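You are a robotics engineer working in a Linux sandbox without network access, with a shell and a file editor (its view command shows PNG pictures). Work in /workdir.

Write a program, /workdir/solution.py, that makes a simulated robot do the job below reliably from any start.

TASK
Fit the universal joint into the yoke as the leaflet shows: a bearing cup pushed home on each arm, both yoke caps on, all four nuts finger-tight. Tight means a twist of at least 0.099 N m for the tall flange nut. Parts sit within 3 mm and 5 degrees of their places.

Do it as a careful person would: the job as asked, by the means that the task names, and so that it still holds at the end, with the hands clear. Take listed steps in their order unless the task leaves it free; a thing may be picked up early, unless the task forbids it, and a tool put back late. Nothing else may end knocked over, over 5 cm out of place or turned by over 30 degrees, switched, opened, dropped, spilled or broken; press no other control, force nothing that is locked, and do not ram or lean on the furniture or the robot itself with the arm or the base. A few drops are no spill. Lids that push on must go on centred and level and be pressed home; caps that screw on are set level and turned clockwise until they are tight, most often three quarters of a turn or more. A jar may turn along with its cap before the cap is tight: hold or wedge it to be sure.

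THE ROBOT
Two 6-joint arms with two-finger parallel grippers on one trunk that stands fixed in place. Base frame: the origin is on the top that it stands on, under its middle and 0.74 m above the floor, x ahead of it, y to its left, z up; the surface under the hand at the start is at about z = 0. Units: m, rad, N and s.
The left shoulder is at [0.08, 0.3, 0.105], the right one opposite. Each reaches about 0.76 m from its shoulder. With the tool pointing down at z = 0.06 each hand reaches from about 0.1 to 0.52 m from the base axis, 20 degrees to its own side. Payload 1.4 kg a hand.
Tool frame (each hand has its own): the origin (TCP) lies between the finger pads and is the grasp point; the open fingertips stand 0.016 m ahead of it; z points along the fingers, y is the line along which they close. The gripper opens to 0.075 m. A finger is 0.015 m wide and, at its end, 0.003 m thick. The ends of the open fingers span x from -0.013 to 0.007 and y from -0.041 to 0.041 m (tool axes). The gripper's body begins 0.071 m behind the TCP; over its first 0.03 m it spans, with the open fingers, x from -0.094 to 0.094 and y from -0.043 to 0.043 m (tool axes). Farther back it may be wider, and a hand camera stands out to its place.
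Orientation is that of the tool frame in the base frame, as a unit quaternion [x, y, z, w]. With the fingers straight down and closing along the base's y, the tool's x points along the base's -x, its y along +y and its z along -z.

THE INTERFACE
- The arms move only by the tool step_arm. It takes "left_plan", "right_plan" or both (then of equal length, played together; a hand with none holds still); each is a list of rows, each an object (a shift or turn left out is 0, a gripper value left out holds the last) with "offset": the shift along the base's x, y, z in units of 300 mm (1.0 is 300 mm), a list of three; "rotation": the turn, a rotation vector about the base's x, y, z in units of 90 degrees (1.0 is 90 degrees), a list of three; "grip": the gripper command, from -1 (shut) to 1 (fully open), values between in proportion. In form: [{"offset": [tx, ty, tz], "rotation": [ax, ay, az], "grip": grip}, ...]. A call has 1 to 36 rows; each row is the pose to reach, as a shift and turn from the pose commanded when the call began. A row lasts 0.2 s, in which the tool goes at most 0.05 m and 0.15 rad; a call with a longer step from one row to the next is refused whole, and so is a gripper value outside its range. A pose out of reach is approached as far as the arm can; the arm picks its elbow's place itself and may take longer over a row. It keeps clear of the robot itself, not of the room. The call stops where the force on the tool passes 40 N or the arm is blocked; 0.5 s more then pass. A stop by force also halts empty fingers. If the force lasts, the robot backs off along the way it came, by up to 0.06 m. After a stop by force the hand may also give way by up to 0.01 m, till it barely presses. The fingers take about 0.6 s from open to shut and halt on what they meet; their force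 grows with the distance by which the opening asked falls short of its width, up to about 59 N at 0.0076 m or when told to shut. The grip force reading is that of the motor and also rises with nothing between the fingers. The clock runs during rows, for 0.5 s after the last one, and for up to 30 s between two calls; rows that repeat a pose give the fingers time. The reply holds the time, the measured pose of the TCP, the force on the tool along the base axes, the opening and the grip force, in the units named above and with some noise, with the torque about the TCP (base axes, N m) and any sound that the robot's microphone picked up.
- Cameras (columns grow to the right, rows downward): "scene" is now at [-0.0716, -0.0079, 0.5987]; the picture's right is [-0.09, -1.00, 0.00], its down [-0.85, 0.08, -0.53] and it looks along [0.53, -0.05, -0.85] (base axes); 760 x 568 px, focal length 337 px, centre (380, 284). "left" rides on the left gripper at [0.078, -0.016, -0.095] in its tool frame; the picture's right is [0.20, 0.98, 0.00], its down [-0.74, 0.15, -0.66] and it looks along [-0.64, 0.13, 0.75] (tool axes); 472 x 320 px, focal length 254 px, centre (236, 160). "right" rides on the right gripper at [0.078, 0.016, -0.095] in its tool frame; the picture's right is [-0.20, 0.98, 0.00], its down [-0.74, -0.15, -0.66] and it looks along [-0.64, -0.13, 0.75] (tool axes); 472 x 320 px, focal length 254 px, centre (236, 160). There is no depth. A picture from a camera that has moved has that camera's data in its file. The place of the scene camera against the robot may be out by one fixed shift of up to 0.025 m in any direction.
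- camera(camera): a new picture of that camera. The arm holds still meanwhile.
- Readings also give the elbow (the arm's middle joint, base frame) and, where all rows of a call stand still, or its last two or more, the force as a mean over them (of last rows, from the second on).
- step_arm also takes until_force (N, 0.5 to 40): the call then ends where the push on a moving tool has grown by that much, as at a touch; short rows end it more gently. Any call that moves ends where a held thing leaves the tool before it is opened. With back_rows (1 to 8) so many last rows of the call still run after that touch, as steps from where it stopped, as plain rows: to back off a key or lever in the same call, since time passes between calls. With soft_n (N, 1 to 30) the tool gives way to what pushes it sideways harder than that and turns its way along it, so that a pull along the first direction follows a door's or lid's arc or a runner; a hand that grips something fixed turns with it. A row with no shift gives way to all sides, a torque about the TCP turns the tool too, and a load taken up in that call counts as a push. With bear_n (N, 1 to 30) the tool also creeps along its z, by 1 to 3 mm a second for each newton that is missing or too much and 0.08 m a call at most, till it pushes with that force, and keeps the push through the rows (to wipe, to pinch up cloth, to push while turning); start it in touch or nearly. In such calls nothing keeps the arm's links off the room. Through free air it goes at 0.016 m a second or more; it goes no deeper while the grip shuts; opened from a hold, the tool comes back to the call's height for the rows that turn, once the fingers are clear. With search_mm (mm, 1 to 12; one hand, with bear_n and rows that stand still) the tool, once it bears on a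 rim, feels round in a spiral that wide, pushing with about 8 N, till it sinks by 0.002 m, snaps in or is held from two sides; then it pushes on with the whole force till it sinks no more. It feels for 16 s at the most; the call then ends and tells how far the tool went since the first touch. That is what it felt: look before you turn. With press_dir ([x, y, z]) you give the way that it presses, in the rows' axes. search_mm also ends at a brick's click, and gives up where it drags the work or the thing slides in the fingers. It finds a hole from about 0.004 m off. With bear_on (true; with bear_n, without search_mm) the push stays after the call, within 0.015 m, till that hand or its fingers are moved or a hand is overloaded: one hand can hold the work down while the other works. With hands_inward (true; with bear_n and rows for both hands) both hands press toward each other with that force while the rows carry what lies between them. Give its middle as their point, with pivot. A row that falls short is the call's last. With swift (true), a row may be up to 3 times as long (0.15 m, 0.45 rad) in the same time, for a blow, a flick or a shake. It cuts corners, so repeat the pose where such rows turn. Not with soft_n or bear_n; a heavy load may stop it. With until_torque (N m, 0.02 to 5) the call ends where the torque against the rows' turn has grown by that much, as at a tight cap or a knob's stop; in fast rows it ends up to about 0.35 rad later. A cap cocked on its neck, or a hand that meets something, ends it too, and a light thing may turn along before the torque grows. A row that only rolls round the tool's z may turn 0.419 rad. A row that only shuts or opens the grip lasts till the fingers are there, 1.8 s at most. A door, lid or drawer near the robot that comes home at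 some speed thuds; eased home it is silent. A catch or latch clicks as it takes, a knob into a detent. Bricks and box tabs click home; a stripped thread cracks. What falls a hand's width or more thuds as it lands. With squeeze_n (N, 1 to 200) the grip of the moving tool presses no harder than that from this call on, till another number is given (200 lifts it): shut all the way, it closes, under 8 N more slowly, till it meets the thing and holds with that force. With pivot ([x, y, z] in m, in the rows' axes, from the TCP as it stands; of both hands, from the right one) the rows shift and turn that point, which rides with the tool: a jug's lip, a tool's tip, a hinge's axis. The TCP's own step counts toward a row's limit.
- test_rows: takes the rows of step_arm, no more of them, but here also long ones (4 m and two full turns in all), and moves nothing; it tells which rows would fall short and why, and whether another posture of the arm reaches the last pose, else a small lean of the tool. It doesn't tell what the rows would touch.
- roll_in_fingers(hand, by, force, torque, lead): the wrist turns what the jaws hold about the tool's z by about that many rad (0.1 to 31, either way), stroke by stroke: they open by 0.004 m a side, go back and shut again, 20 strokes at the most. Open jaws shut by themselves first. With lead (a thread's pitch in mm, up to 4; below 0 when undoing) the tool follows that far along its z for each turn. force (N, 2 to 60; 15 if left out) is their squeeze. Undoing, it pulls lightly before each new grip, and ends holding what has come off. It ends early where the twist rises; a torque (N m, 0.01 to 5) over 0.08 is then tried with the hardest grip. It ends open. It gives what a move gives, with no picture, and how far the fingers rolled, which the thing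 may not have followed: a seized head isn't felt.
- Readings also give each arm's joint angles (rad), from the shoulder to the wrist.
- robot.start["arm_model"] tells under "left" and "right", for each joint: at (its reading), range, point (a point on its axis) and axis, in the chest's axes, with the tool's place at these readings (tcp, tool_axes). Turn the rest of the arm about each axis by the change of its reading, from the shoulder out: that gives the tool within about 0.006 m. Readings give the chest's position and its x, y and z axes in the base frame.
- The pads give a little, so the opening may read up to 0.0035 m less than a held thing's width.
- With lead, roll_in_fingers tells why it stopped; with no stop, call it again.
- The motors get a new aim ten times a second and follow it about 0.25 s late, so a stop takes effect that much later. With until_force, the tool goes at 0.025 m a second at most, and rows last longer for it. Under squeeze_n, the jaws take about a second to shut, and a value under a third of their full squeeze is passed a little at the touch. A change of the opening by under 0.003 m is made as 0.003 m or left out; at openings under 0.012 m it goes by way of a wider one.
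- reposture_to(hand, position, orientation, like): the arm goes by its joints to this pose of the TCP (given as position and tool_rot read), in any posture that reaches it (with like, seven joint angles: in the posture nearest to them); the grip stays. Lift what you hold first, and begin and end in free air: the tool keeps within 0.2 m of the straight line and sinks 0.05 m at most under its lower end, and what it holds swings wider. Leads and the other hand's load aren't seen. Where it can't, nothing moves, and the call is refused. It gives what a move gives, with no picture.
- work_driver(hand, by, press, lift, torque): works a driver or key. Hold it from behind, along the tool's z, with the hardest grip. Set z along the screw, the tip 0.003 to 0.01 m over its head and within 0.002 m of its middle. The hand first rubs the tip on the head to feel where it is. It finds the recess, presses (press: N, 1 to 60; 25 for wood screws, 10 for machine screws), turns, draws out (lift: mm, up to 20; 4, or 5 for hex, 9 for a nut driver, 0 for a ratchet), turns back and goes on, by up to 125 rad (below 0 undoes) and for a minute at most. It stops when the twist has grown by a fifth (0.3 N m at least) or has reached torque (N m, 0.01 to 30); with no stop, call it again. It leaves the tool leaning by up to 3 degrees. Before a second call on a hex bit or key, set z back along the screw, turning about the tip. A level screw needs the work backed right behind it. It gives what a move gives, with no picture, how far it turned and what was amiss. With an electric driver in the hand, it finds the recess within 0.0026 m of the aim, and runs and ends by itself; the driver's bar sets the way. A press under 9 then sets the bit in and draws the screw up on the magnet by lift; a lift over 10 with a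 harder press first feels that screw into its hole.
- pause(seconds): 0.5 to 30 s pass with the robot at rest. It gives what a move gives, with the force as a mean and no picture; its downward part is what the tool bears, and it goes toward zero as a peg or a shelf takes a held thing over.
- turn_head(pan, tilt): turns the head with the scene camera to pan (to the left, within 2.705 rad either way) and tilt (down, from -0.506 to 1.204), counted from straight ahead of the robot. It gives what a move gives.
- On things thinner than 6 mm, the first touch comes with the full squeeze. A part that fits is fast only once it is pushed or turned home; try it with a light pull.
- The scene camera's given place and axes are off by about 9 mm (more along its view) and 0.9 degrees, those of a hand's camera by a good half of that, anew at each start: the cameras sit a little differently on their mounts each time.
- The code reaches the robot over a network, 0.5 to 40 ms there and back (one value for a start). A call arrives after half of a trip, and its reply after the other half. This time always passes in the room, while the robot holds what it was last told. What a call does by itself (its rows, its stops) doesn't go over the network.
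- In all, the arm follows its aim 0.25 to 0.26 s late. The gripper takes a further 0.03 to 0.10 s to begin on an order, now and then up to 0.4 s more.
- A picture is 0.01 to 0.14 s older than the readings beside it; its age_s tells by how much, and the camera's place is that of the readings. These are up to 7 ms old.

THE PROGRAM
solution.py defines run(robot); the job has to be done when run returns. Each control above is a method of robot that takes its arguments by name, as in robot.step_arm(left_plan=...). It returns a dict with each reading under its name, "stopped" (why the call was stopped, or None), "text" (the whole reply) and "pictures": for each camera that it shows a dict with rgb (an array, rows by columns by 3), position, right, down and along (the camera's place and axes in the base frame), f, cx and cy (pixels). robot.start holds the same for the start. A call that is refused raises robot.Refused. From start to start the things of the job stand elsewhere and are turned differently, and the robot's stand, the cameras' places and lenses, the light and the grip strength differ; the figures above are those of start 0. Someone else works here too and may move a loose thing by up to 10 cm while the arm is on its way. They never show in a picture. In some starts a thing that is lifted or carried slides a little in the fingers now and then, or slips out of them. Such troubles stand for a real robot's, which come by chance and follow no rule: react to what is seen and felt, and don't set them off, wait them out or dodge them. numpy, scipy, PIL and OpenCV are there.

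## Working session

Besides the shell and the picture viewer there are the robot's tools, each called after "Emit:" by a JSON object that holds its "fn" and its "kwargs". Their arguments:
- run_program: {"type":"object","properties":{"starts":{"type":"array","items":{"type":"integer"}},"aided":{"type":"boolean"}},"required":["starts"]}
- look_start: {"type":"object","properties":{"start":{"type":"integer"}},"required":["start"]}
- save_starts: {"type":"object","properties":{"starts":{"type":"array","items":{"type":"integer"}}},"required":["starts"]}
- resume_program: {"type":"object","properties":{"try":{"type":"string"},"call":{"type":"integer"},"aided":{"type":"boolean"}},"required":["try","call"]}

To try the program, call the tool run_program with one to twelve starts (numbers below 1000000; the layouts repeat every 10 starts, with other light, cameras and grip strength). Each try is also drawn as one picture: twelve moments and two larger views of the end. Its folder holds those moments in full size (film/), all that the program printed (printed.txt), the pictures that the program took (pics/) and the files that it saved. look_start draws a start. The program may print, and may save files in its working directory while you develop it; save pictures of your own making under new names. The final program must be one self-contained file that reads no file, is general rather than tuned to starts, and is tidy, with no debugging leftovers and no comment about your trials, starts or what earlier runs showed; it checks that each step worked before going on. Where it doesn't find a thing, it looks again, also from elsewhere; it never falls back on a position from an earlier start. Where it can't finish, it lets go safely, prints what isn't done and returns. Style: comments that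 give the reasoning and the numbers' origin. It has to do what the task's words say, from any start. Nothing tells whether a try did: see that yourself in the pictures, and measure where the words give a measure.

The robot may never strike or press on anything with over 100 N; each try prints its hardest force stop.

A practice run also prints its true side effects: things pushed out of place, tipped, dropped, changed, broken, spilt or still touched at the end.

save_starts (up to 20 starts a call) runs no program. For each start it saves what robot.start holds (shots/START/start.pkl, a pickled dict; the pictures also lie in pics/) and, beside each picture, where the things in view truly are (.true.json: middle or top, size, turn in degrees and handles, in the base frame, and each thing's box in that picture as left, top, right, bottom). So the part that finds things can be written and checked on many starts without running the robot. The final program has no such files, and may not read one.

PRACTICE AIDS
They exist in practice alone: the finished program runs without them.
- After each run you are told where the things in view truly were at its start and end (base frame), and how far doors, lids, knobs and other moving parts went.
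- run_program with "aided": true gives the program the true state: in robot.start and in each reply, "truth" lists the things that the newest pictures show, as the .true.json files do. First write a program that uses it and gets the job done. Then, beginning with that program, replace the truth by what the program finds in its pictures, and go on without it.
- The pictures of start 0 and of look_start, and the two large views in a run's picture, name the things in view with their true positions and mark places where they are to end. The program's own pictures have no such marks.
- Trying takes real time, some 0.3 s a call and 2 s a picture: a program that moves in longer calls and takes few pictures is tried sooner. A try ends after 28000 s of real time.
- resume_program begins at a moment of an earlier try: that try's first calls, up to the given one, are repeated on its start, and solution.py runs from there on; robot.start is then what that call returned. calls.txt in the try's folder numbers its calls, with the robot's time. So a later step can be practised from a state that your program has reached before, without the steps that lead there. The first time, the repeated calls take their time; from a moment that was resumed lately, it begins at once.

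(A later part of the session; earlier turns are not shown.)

```bash
cd /workdir && cat src/parts.py src/vision.py src/dbg.py
```

```text
# The measures below (mm) are those of the kit and of the gripper, taken from close pictures.
# The yoke's frame: origin on the bench under its middle, x from saddle to saddle, z up.
AXIS_HEIGHT = 68        # top of the saddles, and the height of the seated spider's arms
STUD_X, STUD_Y, STUD_TOP = 33, 23, 99
PLATE_TOP, BOARD_TOP = 10, 8
ARM_END = 38.5          # half the spider's span
CUP_HALF, CUP_RADIUS = 8.2, 13.5
CAP_HEIGHT, NUT_HEIGHT = 19, 13
FINGER_TIP = 16         # ahead of the TCP


def yoke_shape():
    s, top = Shape(), AXIS_HEIGHT
    s.block((-70, 70), (-52, 52), (0, PLATE_TOP))
    s.rod((0, 0, PLATE_TOP), (0, 0, 32), 24)
    s.block((-40.5, 40.5), (-32.5, 32.5), (34, 44))
    s.rod((0, 0, top - 15.7), (0, 0, top - 12.5), 22.6, sides=24)
    s.ring((0, 0, top - 12.5), EZ, 22.6, 48)
    s.ring((0, 0, top - 15.7), EZ, 22.6, 48)
    s.paint("yellow", np.vstack([circle((0, 0, top - 12.5), EZ, r, 12) for r in (8, 18)]))
    s.paint("blue", np.vstack([grid((-64, -48, 48, 64), (-20, 0, 20), [PLATE_TOP]),
                               grid((-36, -12, 12, 36), (-45, 45), [PLATE_TOP])]))
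    for a in (1, -1):
        s.line((-69.7, a * 51.8, 10.6), (69.7, a * 51.8, 10.6), 24)
        s.line((a * 69.7, -51.8, 10.6), (a * 69.7, 51.8, 10.6), 18)
        s.line((-40, a * 32.7, 36), (40, a * 32.7, 36), 14, 0.4)
        s.line((a * 40.7, -32, 36), (a * 40.7, 32, 36), 12, 0.4)
        s.block((a * 25, a * 41), (-32.8, 32.8), (44, top - 14))
        for x in (25, 41):
            s.ring((a * x, 0, top), EX, 14, 14, arc=(10, 170))
        for b in (1, -1):
            foot, head = (a * STUD_X, b * STUD_Y, top), (a * STUD_X, b * STUD_Y, STUD_TOP - 1)
            s.rod(foot, head, 4)
            s.flanks(foot, head, 4, 10)
            s.ring(foot, EZ, 4, 10)
            s.ring(head + EZ, EZ, 3, 10)
            s.paint("bright", np.linspace(foot, head, 5)[1:] - 4 * EY * 0)
            pin = np.array([a * 14.55, b * 14.55, top - 12.5])
            s.rod(pin, pin + 9 * EZ, 2.6, sides=8)
            s.flanks(pin, pin + 5 * EZ, 2.6, 2, 0.5)
            s.rod((a * 56, b * 38, PLATE_TOP), (a * 56, b * 38, 17), 7.5, sides=8)
            s.ring((a * 56, b * 38, 13), EZ, 8.3, 14, 0.5)
            s.paint("bright", [(a * 56, b * 38, 17)])
            s.block((a * 25, a * 41), (b * 14, b * 32.8), (44, top))
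            s.solid([(a * x, b * y, top - z) for x in (25, 41) for y, z in ((3, 14), (14, 14), (14, 4))])
            s.paint("brown", grid((a * 27, a * 39), (b * 16.5, b * 30), [top]))
            for x in (25, 41):
                s.line((a * x, b * 14, top), (a * x, b * 32.8, top), 6)
                s.line((a * x, b * 32.8, 44), (a * x, b * 32.8, top), 7)
            for y in (14, 32.8):
                s.line((a * 25, b * y, top), (a * 41, b * y, top), 5)
    return s


def spider_shape():
    s = Shape()
    s.rod(-9.5 * EZ, 9.5 * EZ, 17, sides=16)
    for face in (EZ, -EZ):
        s.rod(9.5 * face, 12 * face, 17, 14.5, sides=16)
        s.ring(12 * face, EZ, 14.5, 28, 0.5)
        s.ring(9.5 * face, EZ, 17, 28)
        s.paint("dull", np.vstack([circle(12 * face, EZ, r, 8) for r in (5, 11)]))
    for arm in (EX, -EX, EY, -EY):
        s.rod(12 * arm, 24 * arm, 10)
        s.rod(24 * arm, (ARM_END - 1.6) * arm, 8)
        s.flanks(16 * arm, 24 * arm, 10, 3)
        s.flanks(24 * arm, (ARM_END - 1.6) * arm, 8, 5)
        s.ring(24 * arm, arm, 10, 16, 0.5)
        s.ring(24 * arm, arm, 8, 16)
        s.ring((ARM_END - 1.6) * arm, arm, 8, 14, 0.5)
        s.ring(ARM_END * arm, arm, 6.6, 14)
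        s.paint("dull", circle(21 * arm, arm, 10, 8))
        s.paint("bright", np.vstack([circle(x * arm, arm, 8, 10) for x in (27, 33)]))
    return s


def cup_shape():
    """The mouth, with its black seal, faces +x."""
    s, end, seal = Shape(), CUP_HALF * EX, (CUP_HALF - 2.6) * EX
    s.rod(-end, seal, CUP_RADIUS, sides=20)
    s.rod(seal, end, 13, sides=20)
    s.flanks(-end, seal, CUP_RADIUS, 7)
    s.ring(-end, EX, CUP_RADIUS, 36)
    s.ring(seal, EX, CUP_RADIUS, 36)
    s.ring(end, EX, 13, 36)
    s.paint("dark", np.vstack([circle((seal + end) / 2, EX, 13, 24), circle(end, EX, 11, 12)]))
    s.paint("bright", np.vstack([circle(x * EX, EX, CUP_RADIUS, 16) for x in (-5, 2)]))
    return s


def cap_shape():
    """The origin lies in the middle of the block; the arch opens to -z."""
    s, h = Shape(), CAP_HEIGHT / 2
    s.block((-33, 33), (-8, 8), (14 - h, h))
    s.paint("dark", np.vstack([grid(np.linspace(-30, 30, 11), (-5, 5), [h]), grid((-29, -18, 18, 29), (-5, 5), [-h]),
                               grid((-29, -18, 18, 29), (-8, 8), (-5, 5))]))
    for a in (1, -1):
        s.block((a * 14, a * 33), (-8, 8), (-h, h))
        s.solid([(a * x, y, z - h) for y in (-8, 8) for x, z in ((3, 14), (14, 14), (14, 4))])
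        s.line((-33, a * 7.9, h), (33, a * 7.9, h), 24)
        s.ring((0, a * 7.9, -h), EY, 14, 16, arc=(190, 350))
        for z in (-h, h):
            s.line((a * 33, -8, z), (a * 33, 8, z), 6)
            s.ring((a * STUD_Y, 0, z), EZ, 4.35, 16)
        for b in (1, -1):
            s.line((a * 33, b * 7.9, -h), (a * 33, b * 7.9, h), 6)
            s.line((a * 14, b * 7.9, -h), (a * 33, b * 7.9, -h), 6)
    return s


def nut_shape():
    """The origin lies at half height; the flange is at -z and two flats face along y."""
    s, h = Shape(), NUT_HEIGHT / 2
    corners = [7.45 * np.array([math.cos(k * 60 * DEG), math.sin(k * 60 * DEG), 0]) for k in range(7)]
    s.rod(-h * EZ, (1 - h) * EZ, 8.2)
    s.solid([corner + z * EZ for corner in corners for z in (1 - h, h)])
    s.ring(h * EZ, EZ, 4, 20)
    s.ring(-h * EZ, EZ, 4, 20)
    s.ring((0.7 - h) * EZ, EZ, 8.2, 28)
    for a, b in zip(corners, corners[1:]):
        s.line(a + h * EZ, b + h * EZ, 4)
        s.line(a + (2 - h) * EZ, a + h * EZ, 4, 0.5)
        s.paint("grey", [(a + b) / 2 + z * EZ for z in (-1, 3)])
    for z in (-h, h):
        s.paint("grey", circle(z * EZ, EZ, 5.4, 12))
        s.paint("dull", circle(z * EZ, EZ, 1.8, 8))
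    return s


# A finger's sections from the tip back: z, front x, back x, inner face's y, outer face's y.
FINGER_SECTIONS = ((16, 6.9, -3.8, 0.1, 2.8), (6, 7.1, -13.3, 0.1, 4.6), (-4, 7.0, -22, 0.4, 6.3),
                   (-17, 7.5, -33.7, 1.2, 9.4), (-32, 7.5, -47.4, 2.2, 16), (-48, 7.4, -61.6, 3.1, 22.6))


def finger_shape(side):
    """One finger in the tool's frame, as it stands when the gripper is shut."""
    s = Shape()
    sections = [np.array([(front, side * inner, z), (front, side * outer, z), (back, side * inner, z),
                          (back, side * (0.4 * inner + 0.6 * outer), z)])
                for z, front, back, inner, outer in FINGER_SECTIONS]
    s.line(sections[0][0], sections[0][1], 2, 2)
    s.line(sections[0][0], sections[0][2], 4)
    for a, b in zip(sections, sections[1:]):
        s.solid(np.vstack([a, b]))
        s.line(a[1], b[1], 7)
        s.line(a[2], b[2], 7)
        s.paint("dull", [(a + b).mean(0) / 2 * [0, 1, 1] + 7.6 * EX])
    s.block((-94, 8), (side * 3, side * 25), (-72, -48))
    return s


YOKE, SPIDER, CUP, CAP, NUT = yoke_shape(), spider_shape(), cup_shape(), cap_shape(), nut_shape()
FINGERS = {side: finger_shape(side) for side in (1, -1)}


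# ---------------------------------------------------------------- pictures

# Tints as (log red/blue, log green/the other two), counted from the bench's green: that takes
# out each camera's colour cast, and being ratios they do not change in a shadow.
TINTS = {"green": (0, 0), "wood": (0.52, -0.13), "yellow": (1.53, 0.32), "blue": (-0.45, -0.13),
         "brown": (0.45, -0.23), "grey": (0.12, -0.18)}


class Match:
    """A shape's pose in a picture, the share of its edges that were found, and how firm the pose is."""

    def __init__(self, place, share, count, firmness):
        self.place, self.share, self.count, self.firmness = place, share, count, firmness


class Picture:
    def __init__(self, shot, bench_tint=None):
        self.smooth = cv2.GaussianBlur(shot["rgb"].astype(np.float32), (0, 0), 0.6)
        self.f, self.centre = shot["f"], np.array([shot["cx"], shot["cy"]]) - 0.5
        self.extent = np.array(self.smooth.shape[1::-1])
        u, _, v = np.linalg.svd(np.array([shot["right"], shot["down"], shot["along"]]).T)
        self.told = pose(shot["position"], u @ v)
        self.camera = self.told
        self.in_front = []      # (shape, pose in the camera's frame) of the camera's own fingers
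        logs = np.log(self.smooth + 4)
        tint = np.dstack([logs[..., 0] - logs[..., 2], logs[..., 1] - (logs[..., 0] + logs[..., 2]) / 2])
        self.light = self.smooth.mean(2)
        bench = (tint[..., 1] > 0.13) & (np.abs(tint[..., 0] + 0.05) < 0.3) & (self.light > 40)
        if bench.mean() > 0.1:
            bench_tint = (np.median(tint[bench], axis=0), float(np.median(self.light[bench])))
        self.bench_tint = bench_tint or (np.array([-0.05, 0.19]), 90.0)
        self.tint = (tint - self.bench_tint[0]).astype(np.float32)
        self.light /= self.bench_tint[1]
        self._maps = {}

    def project(self, points):
        q = carry(inverse(self.camera), points)
        return q[..., :2] / np.maximum(q[..., 2:], 0.005) * self.f + self.centre

    def rays(self, pixels):
        flat = (np.asarray(pixels, float) - self.centre) / self.f
        return np.concatenate([flat, np.ones_like(flat[..., :1])], -1) @ self.camera[:3, :3].T

    def on_level(self, pixels, height):
        """Where the rays through these pixels meet a level plane."""
        rays = self.rays(pixels)
        return self.camera[:3, 3] + rays * (height - self.camera[2, 3]) / np.minimum(rays[..., 2:], -0.02)

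    def inside(self, pixels, border=3):
        return ((pixels > border) & (pixels < self.extent - 1 - border)).all(-1)

    def visible(self, points, others=()):
        """Which points are in the picture and behind neither the fingers nor the other things."""
        seen = self.inside(self.project(points)) & (carry(inverse(self.camera), points)[:, 2] > 0.02)
        for shape, place in [(s, self.camera @ T) for s, T in self.in_front] + list(others):
            back, index = inverse(place), np.flatnonzero(seen)
            seen[index] = ~shape.hides(carry(back, self.camera[:3, 3]), carry(back, points[index]), 0.6 * MM)
        return seen

    def trace(self, shape, place, others=()):
        """The visible edge points of a shape: weights, places, pixels and normals in the picture."""
        eye = carry(inverse(place), self.camera[:3, 3])
        local = shape.outline(eye)
        index = np.flatnonzero(~shape.hides(eye, local, -0.3 * MM))
        index = index[self.visible(carry(place, local[index]), others)]
        points = carry(place, local[index])
        pixels = self.project(points)
        along = self.project(points + 1e-4 * shape.tangents[index] @ place[:3, :3].T) - pixels
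        return shape.weights[index], points, pixels, unit(along[:, ::-1] * [1, -1])

    def nearest_edges(self, pixels, normals, reach):
        """For each point: how far along its normal a colour step lies (pixels), and how clear it is."""
        steps = np.arange(-reach - 1, reach + 1.01, 0.5)
        line = pixels[:, None] + steps[:, None] * normals[:, None]
        side = normals[:, None, ::-1] * [1, -1]
        colours = sum(cv2.remap(self.smooth, (line + k * side).astype(np.float32), None, cv2.INTER_CUBIC,
                                borderMode=cv2.BORDER_REPLICATE) for k in (-1, 0, 1)) / 3
        slope = np.linalg.norm(colours[:, 2:] - colours[:, :-2], axis=2)
        middle, steps = slope[:, 1:-1], steps[2:-2]
        clear = middle / (middle + 6 + 0.08 * colours[:, 2:-2].mean(2))
        peak = (middle > slope[:, :-2]) & (middle >= slope[:, 2:])
        merit = peak * clear * np.exp(-0.5 * (steps / (0.6 * reach)) ** 2)
        rows, k = np.arange(len(pixels)), merit.argmax(1)
        a, b, c = slope[rows, k], slope[rows, k + 1], slope[rows, k + 2]
        found = merit[rows, k] > 0
        return found * (steps[k] + 0.25 * (a - c) / np.minimum(a - 2 * b + c, -1e-6)), found * clear[rows, k]

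    def fit(self, pieces, start, expected, firmness, others=(), reaches=(4, 3, 2, 2)):
        """Move a rigid group of (shape, pose in the group) till its edges lie on the picture's.

        Beside the edges, the expected pose pulls with the given firmness.
        """
        place, seen, share, count = start, np.zeros((6, 6)), 0.0, 0
        for reach in reaches:
            placed = [(shape, place @ T) for shape, T in pieces]
            traces = [self.trace(*one, placed[:k] + placed[k + 1:] + list(others)) for k, one in enumerate(placed)]
            weights, points, pixels, normals = (np.concatenate(column) for column in zip(*traces))
            if len(points) < 12:
                return Match(start, 0.0, 0, np.zeros((6, 6)))
            offsets, clear = self.nearest_edges(pixels, normals, reach)
            q = carry(inverse(self.camera), points)
            push = (np.c_[normals, -(normals * q[:, :2]).sum(1) / q[:, 2]] * self.f / q[:, 2:]) @ self.camera[:3, :3].T
            slopes = np.c_[push, np.cross(points - place[:3, 3], push)]
            step, pull = np.zeros(6), firmness @ gap(place, expected)
            for _ in range(5):
                left = offsets - slopes @ step
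                trust = weights * clear ** 2 / (1 + (left / (0.2 * reach)) ** 2) / (0.25 * reach) ** 2
                seen = slopes.T @ (slopes * trust[:, None])
                step = np.linalg.solve(seen + firmness, slopes.T @ (trust * offsets) + pull)
            place, count = nudged(place, step), len(points)
            share = float(np.average((np.abs(left) < 0.8) & (clear > 0.2), weights=weights))
        return Match(place, share, count, seen)

    def like(self, name, slack=1.0):
        """From 1 to 0: how near each pixel's tint is to a named one."""
        a, b = TINTS[name]
        spread = slack * (0.09 + 0.25 * abs(a)), slack * (0.055 + 0.2 * abs(b))
        return np.exp(-0.5 * (((self.tint[..., 0] - a) / spread[0]) ** 2 + ((self.tint[..., 1] - b) / spread[1]) ** 2))

    def map(self, name):
        """From 1 to below 0: how well each pixel suits a colour, or an edge in one of 8 directions."""
        if name not in self._maps:
            if name in range(8):
                gx, gy = (cv2.Sobel(self.smooth, cv2.CV_32F, *d) / 8 for d in ((1, 0), (0, 1)))
                xx, xy, yy = (gx * gx).sum(2), (gx * gy).sum(2), (gy * gy).sum(2)
                slope, angle = np.sqrt(xx + yy), 0.5 * np.arctan2(2 * xy, xx - yy)
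                clear = slope / (slope + 6 + 0.08 * self.smooth.mean(2))
                for k in range(8):      # 0.27 is the mean of the eighth power of a cosine
                    aligned = clear * (np.cos(angle - k * math.pi / 8) ** 8 - 0.27)
                    self._maps[k] = cv2.GaussianBlur(aligned.astype(np.float32), (0, 0), 0.8)
                return self._maps[name]
            if name == "ground":
                value = np.max([self.like(n) for n in ("green", "wood", "blue")], 0) * np.clip(self.light / 0.3, 0, 1)
            elif name == "dark":
                value = np.clip((0.65 - self.light) / 0.25, 0, 1) * self.like("grey", 2.2)
            elif name == "dull":
                value = np.clip((1.15 - self.light) / 0.4, 0, 1) * self.like("grey", 1.3)
            elif name == "bright":
                value = np.clip((self.light - 0.7) / 0.5, 0, 1) * self.like("grey", 1.6) * (1 - self.like("green"))
            else:
                value = self.like(name)
            self._maps[name] = (value - 0.5).astype(np.float32)
        return self._maps[name]

    def template(self, pieces, place, others=(), alone=False):
        """What the picture should show of a group: (map, pixel, weight), the weights adding up to 1 or 2.

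        Alone: bench, board or plate should show all round it.
        """
        placed = [(shape, place @ T) for shape, T in pieces]
        edges, colours, rim = [], [], []
        for k, (shape, T) in enumerate(placed):
            rest = placed[:k] + placed[k + 1:] + list(others)
            weights, points, pixels, normals = self.trace(shape, T, rest)
            directions = np.round(np.arctan2(normals[:, 1], normals[:, 0]) / (math.pi / 8)).astype(int) % 8
            edges += zip(directions.tolist(), pixels, weights)
            eye = carry(inverse(T), self.camera[:3, 3])
            spots = carry(T, shape.spots)
            seen = ~shape.hides(eye, shape.spots + 0.3 * MM * unit(eye - shape.spots), -0.2 * MM) & self.visible(spots, rest)
            colours += [(name, pixel, 1.0) for name, pixel, ok in zip(shape.spot_colours, self.project(spots), seen) if ok]
            if alone and len(points):
                beside = np.vstack([pixels[::3] + way * 3 * normals[::3] for way in (1, -1)])
                far = self.camera[:3, 3] + unit(self.rays(beside)) * (size(eye) + 0.05)
                free = ~shape.hides(eye, carry(inverse(T), far), 2 * size(eye) / self.f) & self.visible(far, rest)
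                rim += [("ground", pixel, 1.0) for pixel in beside[free]]
        if len(edges) < 12:
            return []
        return [(name, pixel, share * weight / sum(entry[2] for entry in group))
                for group, share in ((edges, 1.0), (colours, 0.35), (rim, 0.2)) for name, pixel, weight in group]

    def slide(self, template, radius):
        """The best score of a template within so many pixels of where it is, and the shift to there."""
        span = 2 * radius + 1
        scores, padded = np.zeros((span, span), np.float32), {}
        for name, pixel, weight in template:
            if name not in padded:
                padded[name] = np.pad(self.map(name), radius)
            x, y = int(pixel[0] + 0.5), int(pixel[1] + 0.5)
            scores += np.float32(weight) * padded[name][y:y + span, x:x + span]
        y, x = np.unravel_index(scores.argmax(), scores.shape)
        return float(scores[y, x]), np.array([x - radius, y - radius])

    def search(self, pieces, places, radius, others=(), alone=False, level=True):
        """Slide a group about each of the places; (score, pose), best first.

        Level: it keeps its height, else its distance from the camera.
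        """
        results = []
        for place in places:
            template = self.template(pieces, place, others, alone)
            if template:
                score, shift = self.slide(template, radius)
                middle = np.mean([pixel for _, pixel, _ in template], axis=0)
                if level:
                    moved = np.diff(self.on_level([middle, middle + shift], place[2, 3]), axis=0)[0]
                else:
                    moved = np.diff(self.rays([middle, middle + shift]), axis=0)[0] * carry(inverse(self.camera), place[:3, 3])[2]
                results.append((score, pose(moved) @ place))
        return sorted(results, key=lambda result: -result[0])


def single(shape):
    return [(shape, np.eye(4))]


import pickle as _pk
def draw(pic,items,s=3,crop=None,rgb=None):
    im=cv2.resize(np.clip(pic.smooth,0,255).astype(np.uint8) if rgb is None else rgb,None,fx=s,fy=s,interpolation=cv2.INTER_CUBIC)
    cols=[(255,0,255),(0,255,255),(255,255,0),(255,80,0),(0,255,0)]
    for k,(shape,T) in enumerate(items):
        w,q,pixels,normals=pic.trace(shape,T,items[:k]+items[k+1:])
        for p,n in zip(pixels,normals):
            t=n[::-1]*[1,-1]*0.7
            a,b=((p+0.5-t)*s-0.5)*16,((p+0.5+t)*s-0.5)*16
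            cv2.line(im,tuple(int(v) for v in a),tuple(int(v) for v in b),cols[k%5],1,cv2.LINE_AA,4)
    if crop: im=im[int(crop[1]*s):int(crop[3]*s),int(crop[0]*s):int(crop[2]*s)]
    return im
SC=np.array([1e3]*3+[180/np.pi]*3)
def fmt(v,n=1): return '['+' '.join(f'{x:.{n}f}' for x in np.ravel(v))+']'
def g6(A,B): return fmt(gap(A,B)*SC)
def p6(T): return g6(np.eye(4),T)
```

```bash
cd /workdir && cat src/xlib.py tools/env.py tools/mk.sh tools/sheet.py tools/f2.py; cat src/e3.py
```

```text
import numpy as np, pickle, time
from scipy.spatial.transform import Rotation as Rot
def rv(v): return Rot.from_rotvec(np.asarray(v,float)).as_matrix()
def tov(R): return Rot.from_matrix(R).as_rotvec()
def T_(R,p):
    T=np.eye(4);T[:3,:3]=R;T[:3,3]=p;return T
def inv(T):
    return T_(T[:3,:3].T,-T[:3,:3].T@T[:3,3])
def down(yaw=0.,pitch=0.,roll=0.):
    # yaw: direction in which the camera looks (tool -x); pitch>0: fingers lean away from the camera
    return rv([0,0,yaw])@rv([0,-pitch,0])@rv([roll,0,0])@np.diag([-1.,1,-1])
class Kin:
    def __init__(s,m,chest):
        k=[0,1,3,4,5,6]
        s.at=np.array(m['at'])[k];s.rng=np.array(m['range'])[k]
        s.pt=np.array(m['point'])[k]+chest;s.ax=np.array(m['axis'])[k];s.ax/=np.linalg.norm(s.ax,axis=1)[:,None]
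        u,_,v=np.linalg.svd(np.array(m['tool_axes']).T)
        s.T0=T_(u@v,np.array(m['tcp'])+chest)
    def fk(s,q,jac=False):
        T=np.eye(4);P=[];A=[]
        for i in range(6):
            P.append(T[:3,:3]@s.pt[i]+T[:3,3]);A.append(T[:3,:3]@s.ax[i])
            R=rv(s.ax[i]*(q[i]-s.at[i]));T=T@T_(R,s.pt[i]-R@s.pt[i])
        T=T@s.T0
        if not jac:return T
        P=np.array(P);A=np.array(A)
        return T,np.vstack([np.cross(A,T[:3,3]-P).T,A.T]),P
    def ik(s,T,q):
        q=np.array(q,float)
        for _ in range(60):
            F,J,_=s.fk(q,True)
            e=np.r_[T[:3,3]-F[:3,3],tov(T[:3,:3]@F[:3,:3].T)]
            if np.abs(e).max()<1e-5:break
            d=np.linalg.solve(J.T@J+1e-5*np.eye(6),J.T@e);q+=d*min(1,0.4/np.abs(d).max())
        return q,np.abs(e).max(),np.minimum(q-s.rng[:,0],s.rng[:,1]-q).min()
class X:
    def __init__(s,robot):
        s.r=robot;s.st=dict(robot.start);s.log=[]
        try:s.kin={h:Kin(robot.start['arm_model'][h],np.array(robot.start['chest position'])) for h in('left','right')}
        except KeyError:pass
    def call(s,name,**k):
        r=getattr(s.r,name)(**k);s.st.update(r);s.last=r;return r
    def pose(s,h):return T_(Rot.from_quat(s.st[h+'_tool_rot']).as_matrix(),s.st[h+'_position'])
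    def q(s,h):return np.array(s.st[h+'_joint angles'])[[0,1,3,4,5,6]]
    def rel(s,h,d=(0,0,0),w=(0,0,0),grip=None,v=0.04,n=None,hold=0,**k):
        d=np.array(d,float);w=np.array(w,float)
        n=n or int(max(1,np.ceil(np.linalg.norm(d)/v),np.ceil(np.linalg.norm(w)/0.14)))
        rows=[{'offset':list(d*i/n/0.3),'rotation':list(w*i/n/(np.pi/2))} for i in list(range(1,n+1))+[n]*hold]
        if grip is not None:
            for r in rows:r['grip']=grip
        return s.call('step_arm',**{h+'_plan':rows},**k)
    def to(s,h,p,R,**k):
        T=s.pose(h)
        return s.rel(h,np.array(p)-T[:3,3],tov(R@T[:3,:3].T),**k)
    def show(s,h,tag=''):
        T=s.pose(h);st=s.last
        extra=[l for l in st['text'].split('\n') if not l.startswith(('left_','right_','chest','head','t:','left joints','right joints'))]
        print(tag,'t',s.st['t'],'p',s.st[h+'_position'],'rv',np.round(np.degrees(tov(T[:3,:3]@np.diag([-1.,1,-1]))),1),'F',s.st[h+'_ft_force'],'M',s.st[h+'_torque'],'w',s.st[h+'_grip_width'],s.st[h+'_gripper_force'],st['stopped'],extra)
    def pic(s,c,tag=''):
        r=s.call('camera',camera=c);p=r['pictures'][c]
        s.log.append(dict(cam=c,tag=tag,pic=p,truth=r.get('truth'),st={k:v for k,v in s.st.items() if k not in('pictures','text','truth','arm_model')}))
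        return p
    def save(s):pickle.dump(s.log,open('log.pkl','wb'))
import sys,pickle,json,time,glob;sys.path.insert(0,'/workdir/tools')
from sheet import sheet
import os
for _m in ('geo','parts','vision','arm','dbg'):
    if os.path.exists(f'/workdir/src/{_m}.py'): exec(compile(open(f'/workdir/src/{_m}.py').read(),f'/workdir/src/{_m}.py','exec'))
np.set_printoptions(linewidth=200,suppress=True)
#!/bin/bash
# mk.sh a.py b.py ... -> solution.py
cat "$@" > /workdir/solution.py; python3 -m py_compile /workdir/solution.py
import sys,pickle,glob
import numpy as np,cv2
def sheet(ims,out,cols=3,s=1.0,labels=None):
    ims=[cv2.resize(i,None,fx=s,fy=s,interpolation=cv2.INTER_CUBIC if s>1 else cv2.INTER_AREA) for i in ims]
    h=max(i.shape[0] for i in ims);w=max(i.shape[1] for i in ims);rows=-(-len(ims)//cols)
    W=np.zeros((rows*h,cols*w,3),np.uint8)
    for k,i in enumerate(ims):
        i=i.copy()
        if labels is not None: cv2.putText(i,str(labels[k]),(3,14),0,0.5,(255,255,0),1)
        W[k//cols*h:k//cols*h+i.shape[0],k%cols*w:k%cols*w+i.shape[1]]=i
    cv2.imwrite(out,W[:,:,::-1])
if __name__=='__main__':
    L=pickle.load(open(sys.argv[1],'rb'));idx=eval(sys.argv[2]);
    crop=eval(sys.argv[6]) if len(sys.argv)>6 else None
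    ims=[L[i]['pic']['rgb'] for i in idx]
    if crop: ims=[i[crop[1]:crop[3],crop[0]:crop[2]] for i in ims]
    sheet(ims,sys.argv[3],int(sys.argv[4]),float(sys.argv[5]),[f"{i} {L[i]['tag']}" for i in idx])
exec(open('tools/env.py').read())
def tool(st,h): return pose(st[h+'_position'],Rotation.from_quat(st[h+'_tool_rot']).as_matrix())
E=[];bad=[]
t0=time.time()
for i in range(40):
    s=pickle.load(open(f'shots/{i}/start.pkl','rb'))
    for h in('left','right'):
        pic=Picture(s['pictures'][h]);H=tool(s,h);w=s[h+'_grip_width']
        pieces=[(FINGERS[a],pose([0,a*w/2,0])) for a in(1,-1)]
        res=pic.search(pieces,[pose(pic.camera[:3,2]*d*MM)@H for d in(-12,-8,-4,0,4,8,12)],26,level=False)
        m=max((pic.fit(pieces,T,H,belief(4,0.3),reaches=(6,4,3,2,2)) for _,T in res[:4]),key=lambda m:m.share)
        e=gap(inverse(H)@pic.told,inverse(m.place)@pic.told)*SC
        if m.share<0.85:print(i,h,round(m.share,2),fmt(e))
        else:E.append(e)
E=np.array(E);print(len(E),E.mean(0).round(2),E.std(0).round(2),np.abs(E).max(0).round(1),time.time()-t0)
def run(robot):
    x=X(robot);h='right'
    x.to(h,[0.29,-0.1,0.14],down(0.5))
    x.to(h,[0.285,-0.045,0.125],down(0.0),hold=2)
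    x.pic(h,'0')
    c=np.zeros(3);p0=np.array(x.st[h+'_position'])
    def st(d,hold,**k):
        nonlocal c
        d=np.array(d)*1e-3;c=c+d
        x.rel(h,d,hold=hold,**k);x.pic(h,str((c*1e3).round(1)))
        print('cmd',(c*1e3).round(1),'got',((np.array(x.st[h+'_position'])-p0)*1e3).round(1),x.st[h+'_ft_force'],x.st['t'])
    for hold in (0,3):
      for ax in range(3):
        e=np.eye(3)[ax]
        for s in (1,1,1,-1,-1,-1,0,4,-4):
            st(e*s,hold)
    for k in range(3):
        x.call('pause',seconds=1);print(((np.array(x.st[h+'_position'])-p0)*1e3).round(1))
    x.save()
```

View /workdir/start0/pics/000_scene.png

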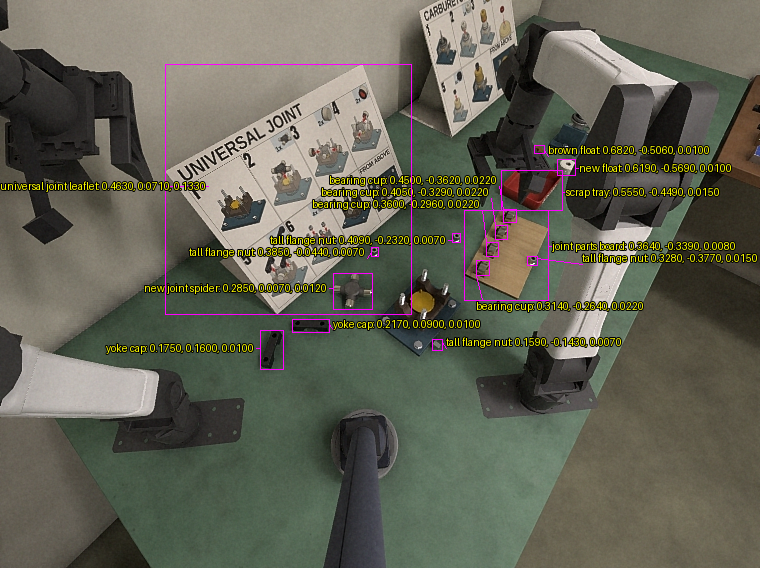

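```bash
cd /workdir && cat tools/y2.py tools/ba.py; ls runs runs/004_start7 v; python3 -c "
import pickle,numpy as np
s=pickle.load(open('shots/7/start.pkl','rb'))
print(s.keys())
for h in ('left','right'):
    m=s['arm_model'][h]
    for k,v in m.items(): print(h,k,v)
print(s['text'])
"; cat shots/7/pics/*scene*.true.json | head -80
```

```text
exec(open('tools/y1.py').read().split("if __name__")[0])
sys.path.insert(0,'src');import xlib
from scipy.optimize import least_squares
L=pickle.load(open('runs/004_start7/log.pkl','rb'));P,Ts=pickle.load(open('v/y1.pkl','rb'))
s=pickle.load(open('shots/7/start.pkl','rb'));K=xlib.Kin(s['arm_model']['right'],np.array(s['chest position']))
D=[]
for i,T in zip(range(1,19),Ts):
    st=L[i]['st'];q=np.array(st['right_joint angles'])[[0,1,3,4,5,6]];H=pose(st['right_position'],Rotation.from_quat(st['right_tool_rot']).as_matrix())
    pic=Picture(L[i]['pic']);D.append((q,H,pic.told,T@pose([0,0,2*MM]),K.fk(q,True)))
    if i<4:print((inverse(H)@pic.told)[:3].round(4).ravel(),(gap(K.fk(q),H)*[1e3,1e3,1e3,57.3,57.3,57.3]).round(2))
sc=np.array([1e3,1e3,1e3,57.3,57.3,57.3])
def grav(Pj,J):
    # crude: 1 kg at the wrist's last point, 0.8 kg mid-forearm, 1 kg mid-upper arm
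    tau=np.zeros(6);A=J[3:].T
    for m,c,n in((1.0,Pj[5],6),(0.5,Pj[4],4),(1.0,(Pj[2]+Pj[3])/2,3),(1.4,(Pj[1]+Pj[2])/2,2)):
        for j in range(n):tau[j]+=A[j]@np.cross(c-Pj[j],[0,0,-9.8*m])
    return tau
for mode in (0,1,2):
  def res(x,raw=False):
    Y=pose([x[0],x[1],0],turn([0,0,x[2]]));r=[];qp=None
    for q,H,C,T,(F,J,Pj) in D:
        dq=x[3:9].copy()
        if mode>=1:dq+=x[15:21]*grav(Pj,J)
        if mode>=2 and qp is not None:dq+=x[21:27]*np.sign(q-qp)
        qp=q
        Ct=K.fk(q+dq)@inverse(F)@C@pose(x[9:12],turn(x[12:15]))
        c=pose([0,0,0.07])
        r.append(gap(Ct@T@c,Y@c)*sc)
    r=np.array(r)
    if raw:return r
    return np.r_[(r/[.3,.3,.3,.2,.2,.2]).ravel(),x[3:9]/0.04,x[9:12]/0.004,x[12:15]/0.008,x[15:21]/0.02,x[21:]/0.01]
  o=least_squares(res,np.r_[0.273,-0.0415,-1.6,np.zeros(24)]);x=o.x
  print('mode',mode,x[:3].round(4),'dq',np.degrees(x[3:9]).round(2),'cam',(x[9:15]*sc).round(2),'k',np.degrees(x[15:21]).round(2),'bl',np.degrees(x[21:]).round(2))
  r=res(x,True);print(r.std(0).round(2))
  if mode==0:print(r.round(1))
import sys,pickle;sys.path.insert(0,'tools')
from sheet import sheet
exec(open('src/geo.py').read());exec(open('src/fit0.py').read())
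def ba(build,P,free,views,iters=6,reach=2.5,prior=0.5,verbose=True):
    """views: list of dict(pic,T,others); refines P[free] and every T"""
    P=dict(P);P0=dict(P)
    for it in range(iters):
        S=build(**P);Sd=[build(**{**P,k:P[k]+0.01}) for k in free]
        n=len(free);H=np.eye(n)/prior**2/20;b=H@np.array([P0[k]-P[k] for k in free]);back=[];rr=[]
        for v in views:
            pic,T=v['pic'],v['T'];index,q,pixels,normals=pic.edges(S,T,v.get('others',()))
            off,firm=pic.nearest_edges(pixels,normals,reach);g=pic.slopes(q,normals);J=np.c_[g,np.cross(q-T[:3,3],g)]
            eye=inverse(T)[:3,3]
            K=np.array([((carry(T,s.outline(eye)[index])-q)*g).sum(1)/0.01 for s in Sd]).T
            w=S.weights[index]*firm**2/(1+(off/0.5)**2)/0.5**2
            A=J.T@(J*w[:,None])+np.diag([1e4]*3+[1e2]*3);B=J.T@(K*w[:,None]);a=J.T@(w*off);Ai=np.linalg.inv(A)
            H+=K.T@(K*w[:,None])-B.T@Ai@B;b+=K.T@(w*off)-B.T@Ai@a;back.append((Ai,B,a));rr.append(off[firm>0.4])
        d=np.linalg.solve(H,b)
        for k,x in zip(free,d):P[k]+=x
        for v,(Ai,B,a) in zip(views,back):v['T']=nudged(v['T'],Ai@(a-B@d))
    rr=np.concatenate(rr);sd=np.sqrt(np.diag(np.linalg.inv(H)))
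    if verbose:print('med',np.median(np.abs(rr)).round(3),'inl',(np.abs(rr)<0.7).mean().round(3),' '.join(f'{k}={P[k]:.2f}({s:.2f})' for k,s in zip(free,sd)))
    return P
runs:
002_start1
003_start7
004_start7
005_start17
006_start17
008_start27

runs/004_start7:
calls.txt
film
film.png
log.pkl
pics
printed.txt
solution.py

v:
a.png
b.png
c.png
f1.pkl
g0.png
g1.png
g2.png
s0.png
y1.pkl
dict_keys(['stopped', 'text', 't', 'left_position', 'left_tool_rot', 'left_ft_force', 'left_torque', 'left_grip_width', 'left_gripper_force', 'left_joint angles', 'left_elbow', 'right_position', 'right_tool_rot', 'right_ft_force', 'right_torque', 'right_grip_width', 'right_gripper_force', 'right_joint angles', 'right_elbow', 'chest position', 'chest axes', 'head pan, tilt', 'pictures', 'arm_model'])
left at [0.00401, 0.43406, 0.0, 1.26728, 1.43833, 1.56486, 0.0075]
left range [[-2.58309, 3.01942], [-1.53589, 2.05949], [0.0, 0.0], [0.03491, 3.05433], [-1.53589, 1.53589], [0.03491, 3.10669], [-2.05949, 2.05949]]
left point [[0.06, 0.3, -0.0409], [0.08, 0.2999, 0.0], [0.08, 0.2999, 0.0], [0.191, 0.2995, 0.2396], [0.4418, 0.2985, 0.2671], [0.4814, 0.2983, 0.1932], [0.442, 0.2983, 0.1578]]
left axis [[0.0, 0.0, -1.0], [0.004, 1.0, 0.0], [0.0, 0.0, 0.0], [0.004, 1.0, 0.0], [0.004, 1.0, 0.0], [1.0, -0.004, 0.0019], [-0.0018, 0.0059, 1.0]]
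left slides [False, False, False, False, False, False, False]
left tcp [0.3982, 0.2973, 0.0268]
left tool_axes [[-1.0, -0.0036, -0.0018], [-0.0036, 1.0, -0.0059], [0.0018, -0.0059, -1.0]]
right at [0.00436, 0.43389, 0.0, 1.27043, 1.43222, 1.56591, 0.00908]
right range [[-2.58309, 3.01942], [-1.53589, 2.05949], [0.0, 0.0], [0.03491, 3.05433], [-1.53589, 1.53589], [0.03491, 3.10669], [-2.05949, 2.05949]]
right point [[0.06, -0.3, -0.0409], [0.08, -0.2999, 0.0], [0.08, -0.2999, 0.0], [0.191, -0.2994, 0.2396], [0.4418, -0.2983, 0.2664], [0.4816, -0.2982, 0.1927], [0.4423, -0.2982, 0.1572]]
right axis [[0.0, 0.0, 1.0], [-0.0044, 1.0, 0.0], [0.0, 0.0, 0.0], [-0.0044, 1.0, 0.0], [-0.0044, 1.0, 0.0], [-1.0, -0.0044, -0.0051], [0.0051, 0.005, -1.0]]
right slides [False, False, False, False, False, False, False]
right tcp [0.399, -0.2973, 0.0259]
right tool_axes [[-1.0, 0.0047, -0.0051], [0.0047, 1.0, 0.005], [0.0051, 0.005, -1.0]]
t: 0.0
left_position: [0.3983, 0.2975, 0.1318]
left_tool_rot: [-0.002, 1.0, -0.003, 0.001]
left_ft_force: [-1.2, -0.6, -1.0]
left_torque: [-0.01, 0.0, 0.0]
left_grip_width: 0.075
left_gripper_force: 0.0
left_joint angles: [0.003, 0.435, 0.0, 1.267, 1.438, 1.566, 0.007]
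left_elbow: [0.1912, 0.299, 0.345]
right_position: [0.3989, -0.2972, 0.131]
right_tool_rot: [0.003, 1.0, 0.003, 0.003]
right_ft_force: [-1.0, 0.2, -0.4]
right_torque: [-0.01, 0.01, -0.02]
right_grip_width: 0.075
right_gripper_force: 0.0
right_joint angles: [0.003, 0.435, 0.0, 1.271, 1.433, 1.566, 0.009]
right_elbow: [0.1911, -0.299, 0.345]
chest position: [0.0, -0.0002, 0.1049]
chest axes: [[1.0, 0.0, 0.0], [0.0, 1.0, 0.0], [0.0, 0.0, 1.0]]
head pan, tilt: [-0.073, 1.072]
{"time_s": 0.0, "things": [{"name": "new joint spider", "centre": [0.194, 0.236, 0.012], "size": [0.077, 0.077, 0.024], "yaw": -70.0, "tilt": 0, "foot_top_z": [0.0, 0.024], "box": [195, 299, 242, 340]}, {"name": "bearing cup", "centre": [0.224, -0.232, 0.022], "size": [0.027, 0.027, 0.017], "yaw": -95.0, "tilt": 90, "foot_top_z": [0.008, 0.035], "box": [476, 278, 493, 293]}, {"name": "bearing cup", "centre": [0.219, -0.288, 0.022], "size": [0.027, 0.027, 0.017], "yaw": -95.0, "tilt": 90, "foot_top_z": [0.008, 0.035], "box": [507, 278, 524, 294]}, {"name": "bearing cup", "centre": [0.215, -0.344, 0.022], "size": [0.027, 0.027, 0.017], "yaw": -95.0, "tilt": 90, "foot_top_z": [0.008, 0.035], "box": [538, 279, 556, 294]}, {"name": "yoke cap", "centre": [0.34, 0.368, 0.01], "size": [0.066, 0.016, 0.019], "yaw": 77.0, "tilt": 0, "foot_top_z": [0.0, 0.019], "box": [140, 245, 181, 262]}, {"name": "yoke cap", "centre": [0.427, 0.235, 0.01], "size": [0.066, 0.016, 0.019], "yaw": -127.0, "tilt": 0, "foot_top_z": [0.0, 0.019], "box": [220, 203, 252, 227]}, {"name": "tall flange nut", "centre": [0.303, -0.163, 0.007], "size": [0.016, 0.016, 0.013], "yaw": -79.0, "tilt": 0, "foot_top_z": [0.0, 0.013], "box": [434, 250, 443, 261]}, {"name": "tall flange nut", "centre": [0.096, 0.001, 0.007], "size": [0.016, 0.016, 0.013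], "yaw": -111.0, "tilt": 0, "foot_top_z": [0.0, 0.013], "box": [353, 361, 363, 372]}, {"name": "tall flange nut", "centre": [0.281, -0.237, 0.007], "size": [0.016, 0.016, 0.013], "yaw": 125.0, "tilt": 0, "foot_top_z": [0.0, 0.013], "box": [473, 258, 483, 268]}, {"name": "tall flange nut", "centre": [0.158, -0.233, 0.015], "size": [0.016, 0.016, 0.013], "yaw": 87.0, "tilt": 0, "foot_top_z": [0.008, 0.021], "box": [486, 316, 497, 327]}, {"name": "universal joint leaflet", "centre": [0.58, -0.128, 0.133], "size": [0.42, 0.193, 0.265], "yaw": -99.0, "tilt": 0, "foot_top_z": [0.0, 0.265], "box": [298, 9, 524, 194]}, {"name": "joint parts board", "centre": [0.185, -0.314, 0.008], "size": [0.216, 0.116, 0.015], "yaw": -95.0, "tilt": 0, "foot_top_z": [0.0, 0.015], "box": [467, 277, 563, 338]}, {"name": "scrap tray", "centre": [0.275, -0.51, 0.015], "size": [0.13, 0.1, 0.03], "yaw": -90.0, "tilt": 0, "foot_top_z": [0.0, 0.03], "box": [625, 231, 669, 281]}, {"name": "brown float", "centre": [0.325, -0.64, 0.01], "size": [0.04, 0.04, 0.02], "yaw": -90.0, "tilt": 0, "foot_top_z": [0.0, 0.02], "box": [661, 222, 688, 243]}, {"name": "new float", "centre": [0.235, -0.64, 0.01], "size": [0.04, 0.04, 0.02], "yaw": -90.0, "tilt": 0, "foot_top_z": [0.0, 0.02], "box": [681, 259, 711, 282]}]}
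```

```bash
cd /workdir && python3 tools/sheet.py runs/004_start7/log.pkl '[1,5,10,19,24,31,35,40,45]' v/a.png 3 1.0; ls runs/003_start7 runs/003_start7/pics runs/002_start1/pics | head -60; cat src/e1.py
```

```text
runs/002_start1/pics:
000_left.json
000_left.png
000_right.json
000_right.png
000_scene.json
000_scene.png

runs/003_start7:
calls.txt
film
film.png
pics
printed.txt
solution.py

runs/003_start7/pics:
000_left.json
000_left.png
000_right.json
000_right.png
000_scene.json
000_scene.png
002_right.json
002_right.png
007_right.json
007_right.png
008_scene.json
008_scene.png
def run(robot):
    x=X(robot);h='right';K=x.kin[h]
    Y=np.array([0.271,-0.03,0.05])
    x.pic('scene')
    x.to(h,[0.29,-0.1,0.14],down(0.5))
    cam=np.array([0.078,0.016,-0.095]);al=np.array([-0.64,-0.13,0.75])
    def view(tg,yaw,pitch,dist,up,tag,roll=0):
        R=down(np.radians(yaw),np.radians(pitch),np.radians(roll))
        a=al+np.array([0.74,0.15,0.66])*np.tan(np.radians(up));a/=np.linalg.norm(a)
        p=tg-R@(cam+a*dist)
        q,e,m=K.ik(T_(R,p),x.q(h))
        if e>1e-4 or m<0.02: print('skip',tag,yaw,pitch,p,m);return
        if p[2]<0.118 and np.linalg.norm((p-Y)[:2])<0.1: print('low',tag,yaw,pitch,p);return
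        x.to(h,p,R,hold=1);x.show(h,tag);x.pic(h,tag)
    for yaw in (-65,-35,-5,25,55,85,115,145,160):
        view(Y,yaw,0,0.18,18,'y')
    for yaw in (145,115,85,55,25,-5,-35,-65):
        view(Y,yaw,25,0.2,22,'y2')
    for yaw in (-5,40,85):
        view(Y,yaw,50,0.2,22,'y3')
    for yaw in (85,40,-5):
        view(Y,yaw,-15,0.19,10,'y4')
    x.to(h,[0.29,-0.1,0.14],down(0.5))
    x.to(h,[0.29,-0.27,0.14],down(0.))
    C=np.array([0.219,-0.288,0.022])
    for yaw in (-80,-40,0,40,80,110):
        view(C,yaw,0,0.18,18,'c')
    for yaw in (100,60,0,-60,-100):
        view(C,yaw,0,0.14,22,'c2')
    x.to(h,[0.29,-0.2,0.1],down(0.))
    N=np.array([0.303,-0.163,0.007])
    for yaw in (-30,0,30):
        view(N,yaw,0,0.14,10,'n')
    x.to(h,[0.29,-0.27,0.14],down(0.))
    for g in (1,0.5,0,-0.3,-0.6,-1):
        x.rel(h,grip=g,hold=3);x.show(h,'g');x.pic(h,'g')
    x.rel(h,grip=1,hold=3)
    h='left';K=x.kin[h];cam[1]*=-1;al[1]*=-1
    S=np.array([0.194,0.236,0.012])
    x.to(h,[0.29,0.27,0.12],down(0.))
    for yaw in (40,0,-40,-80,-120):
        view(S,yaw,0,0.145,15,'s')
    x.to(h,[0.29,0.27,0.12],down(0.))
    S=np.array([0.34,0.368,0.01])
    for yaw,pt in ((-60,0),(-13,0),(30,0),(77,0),(-13,30)):
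        view(S,yaw,pt,0.145,15,'k')
    x.save()
```

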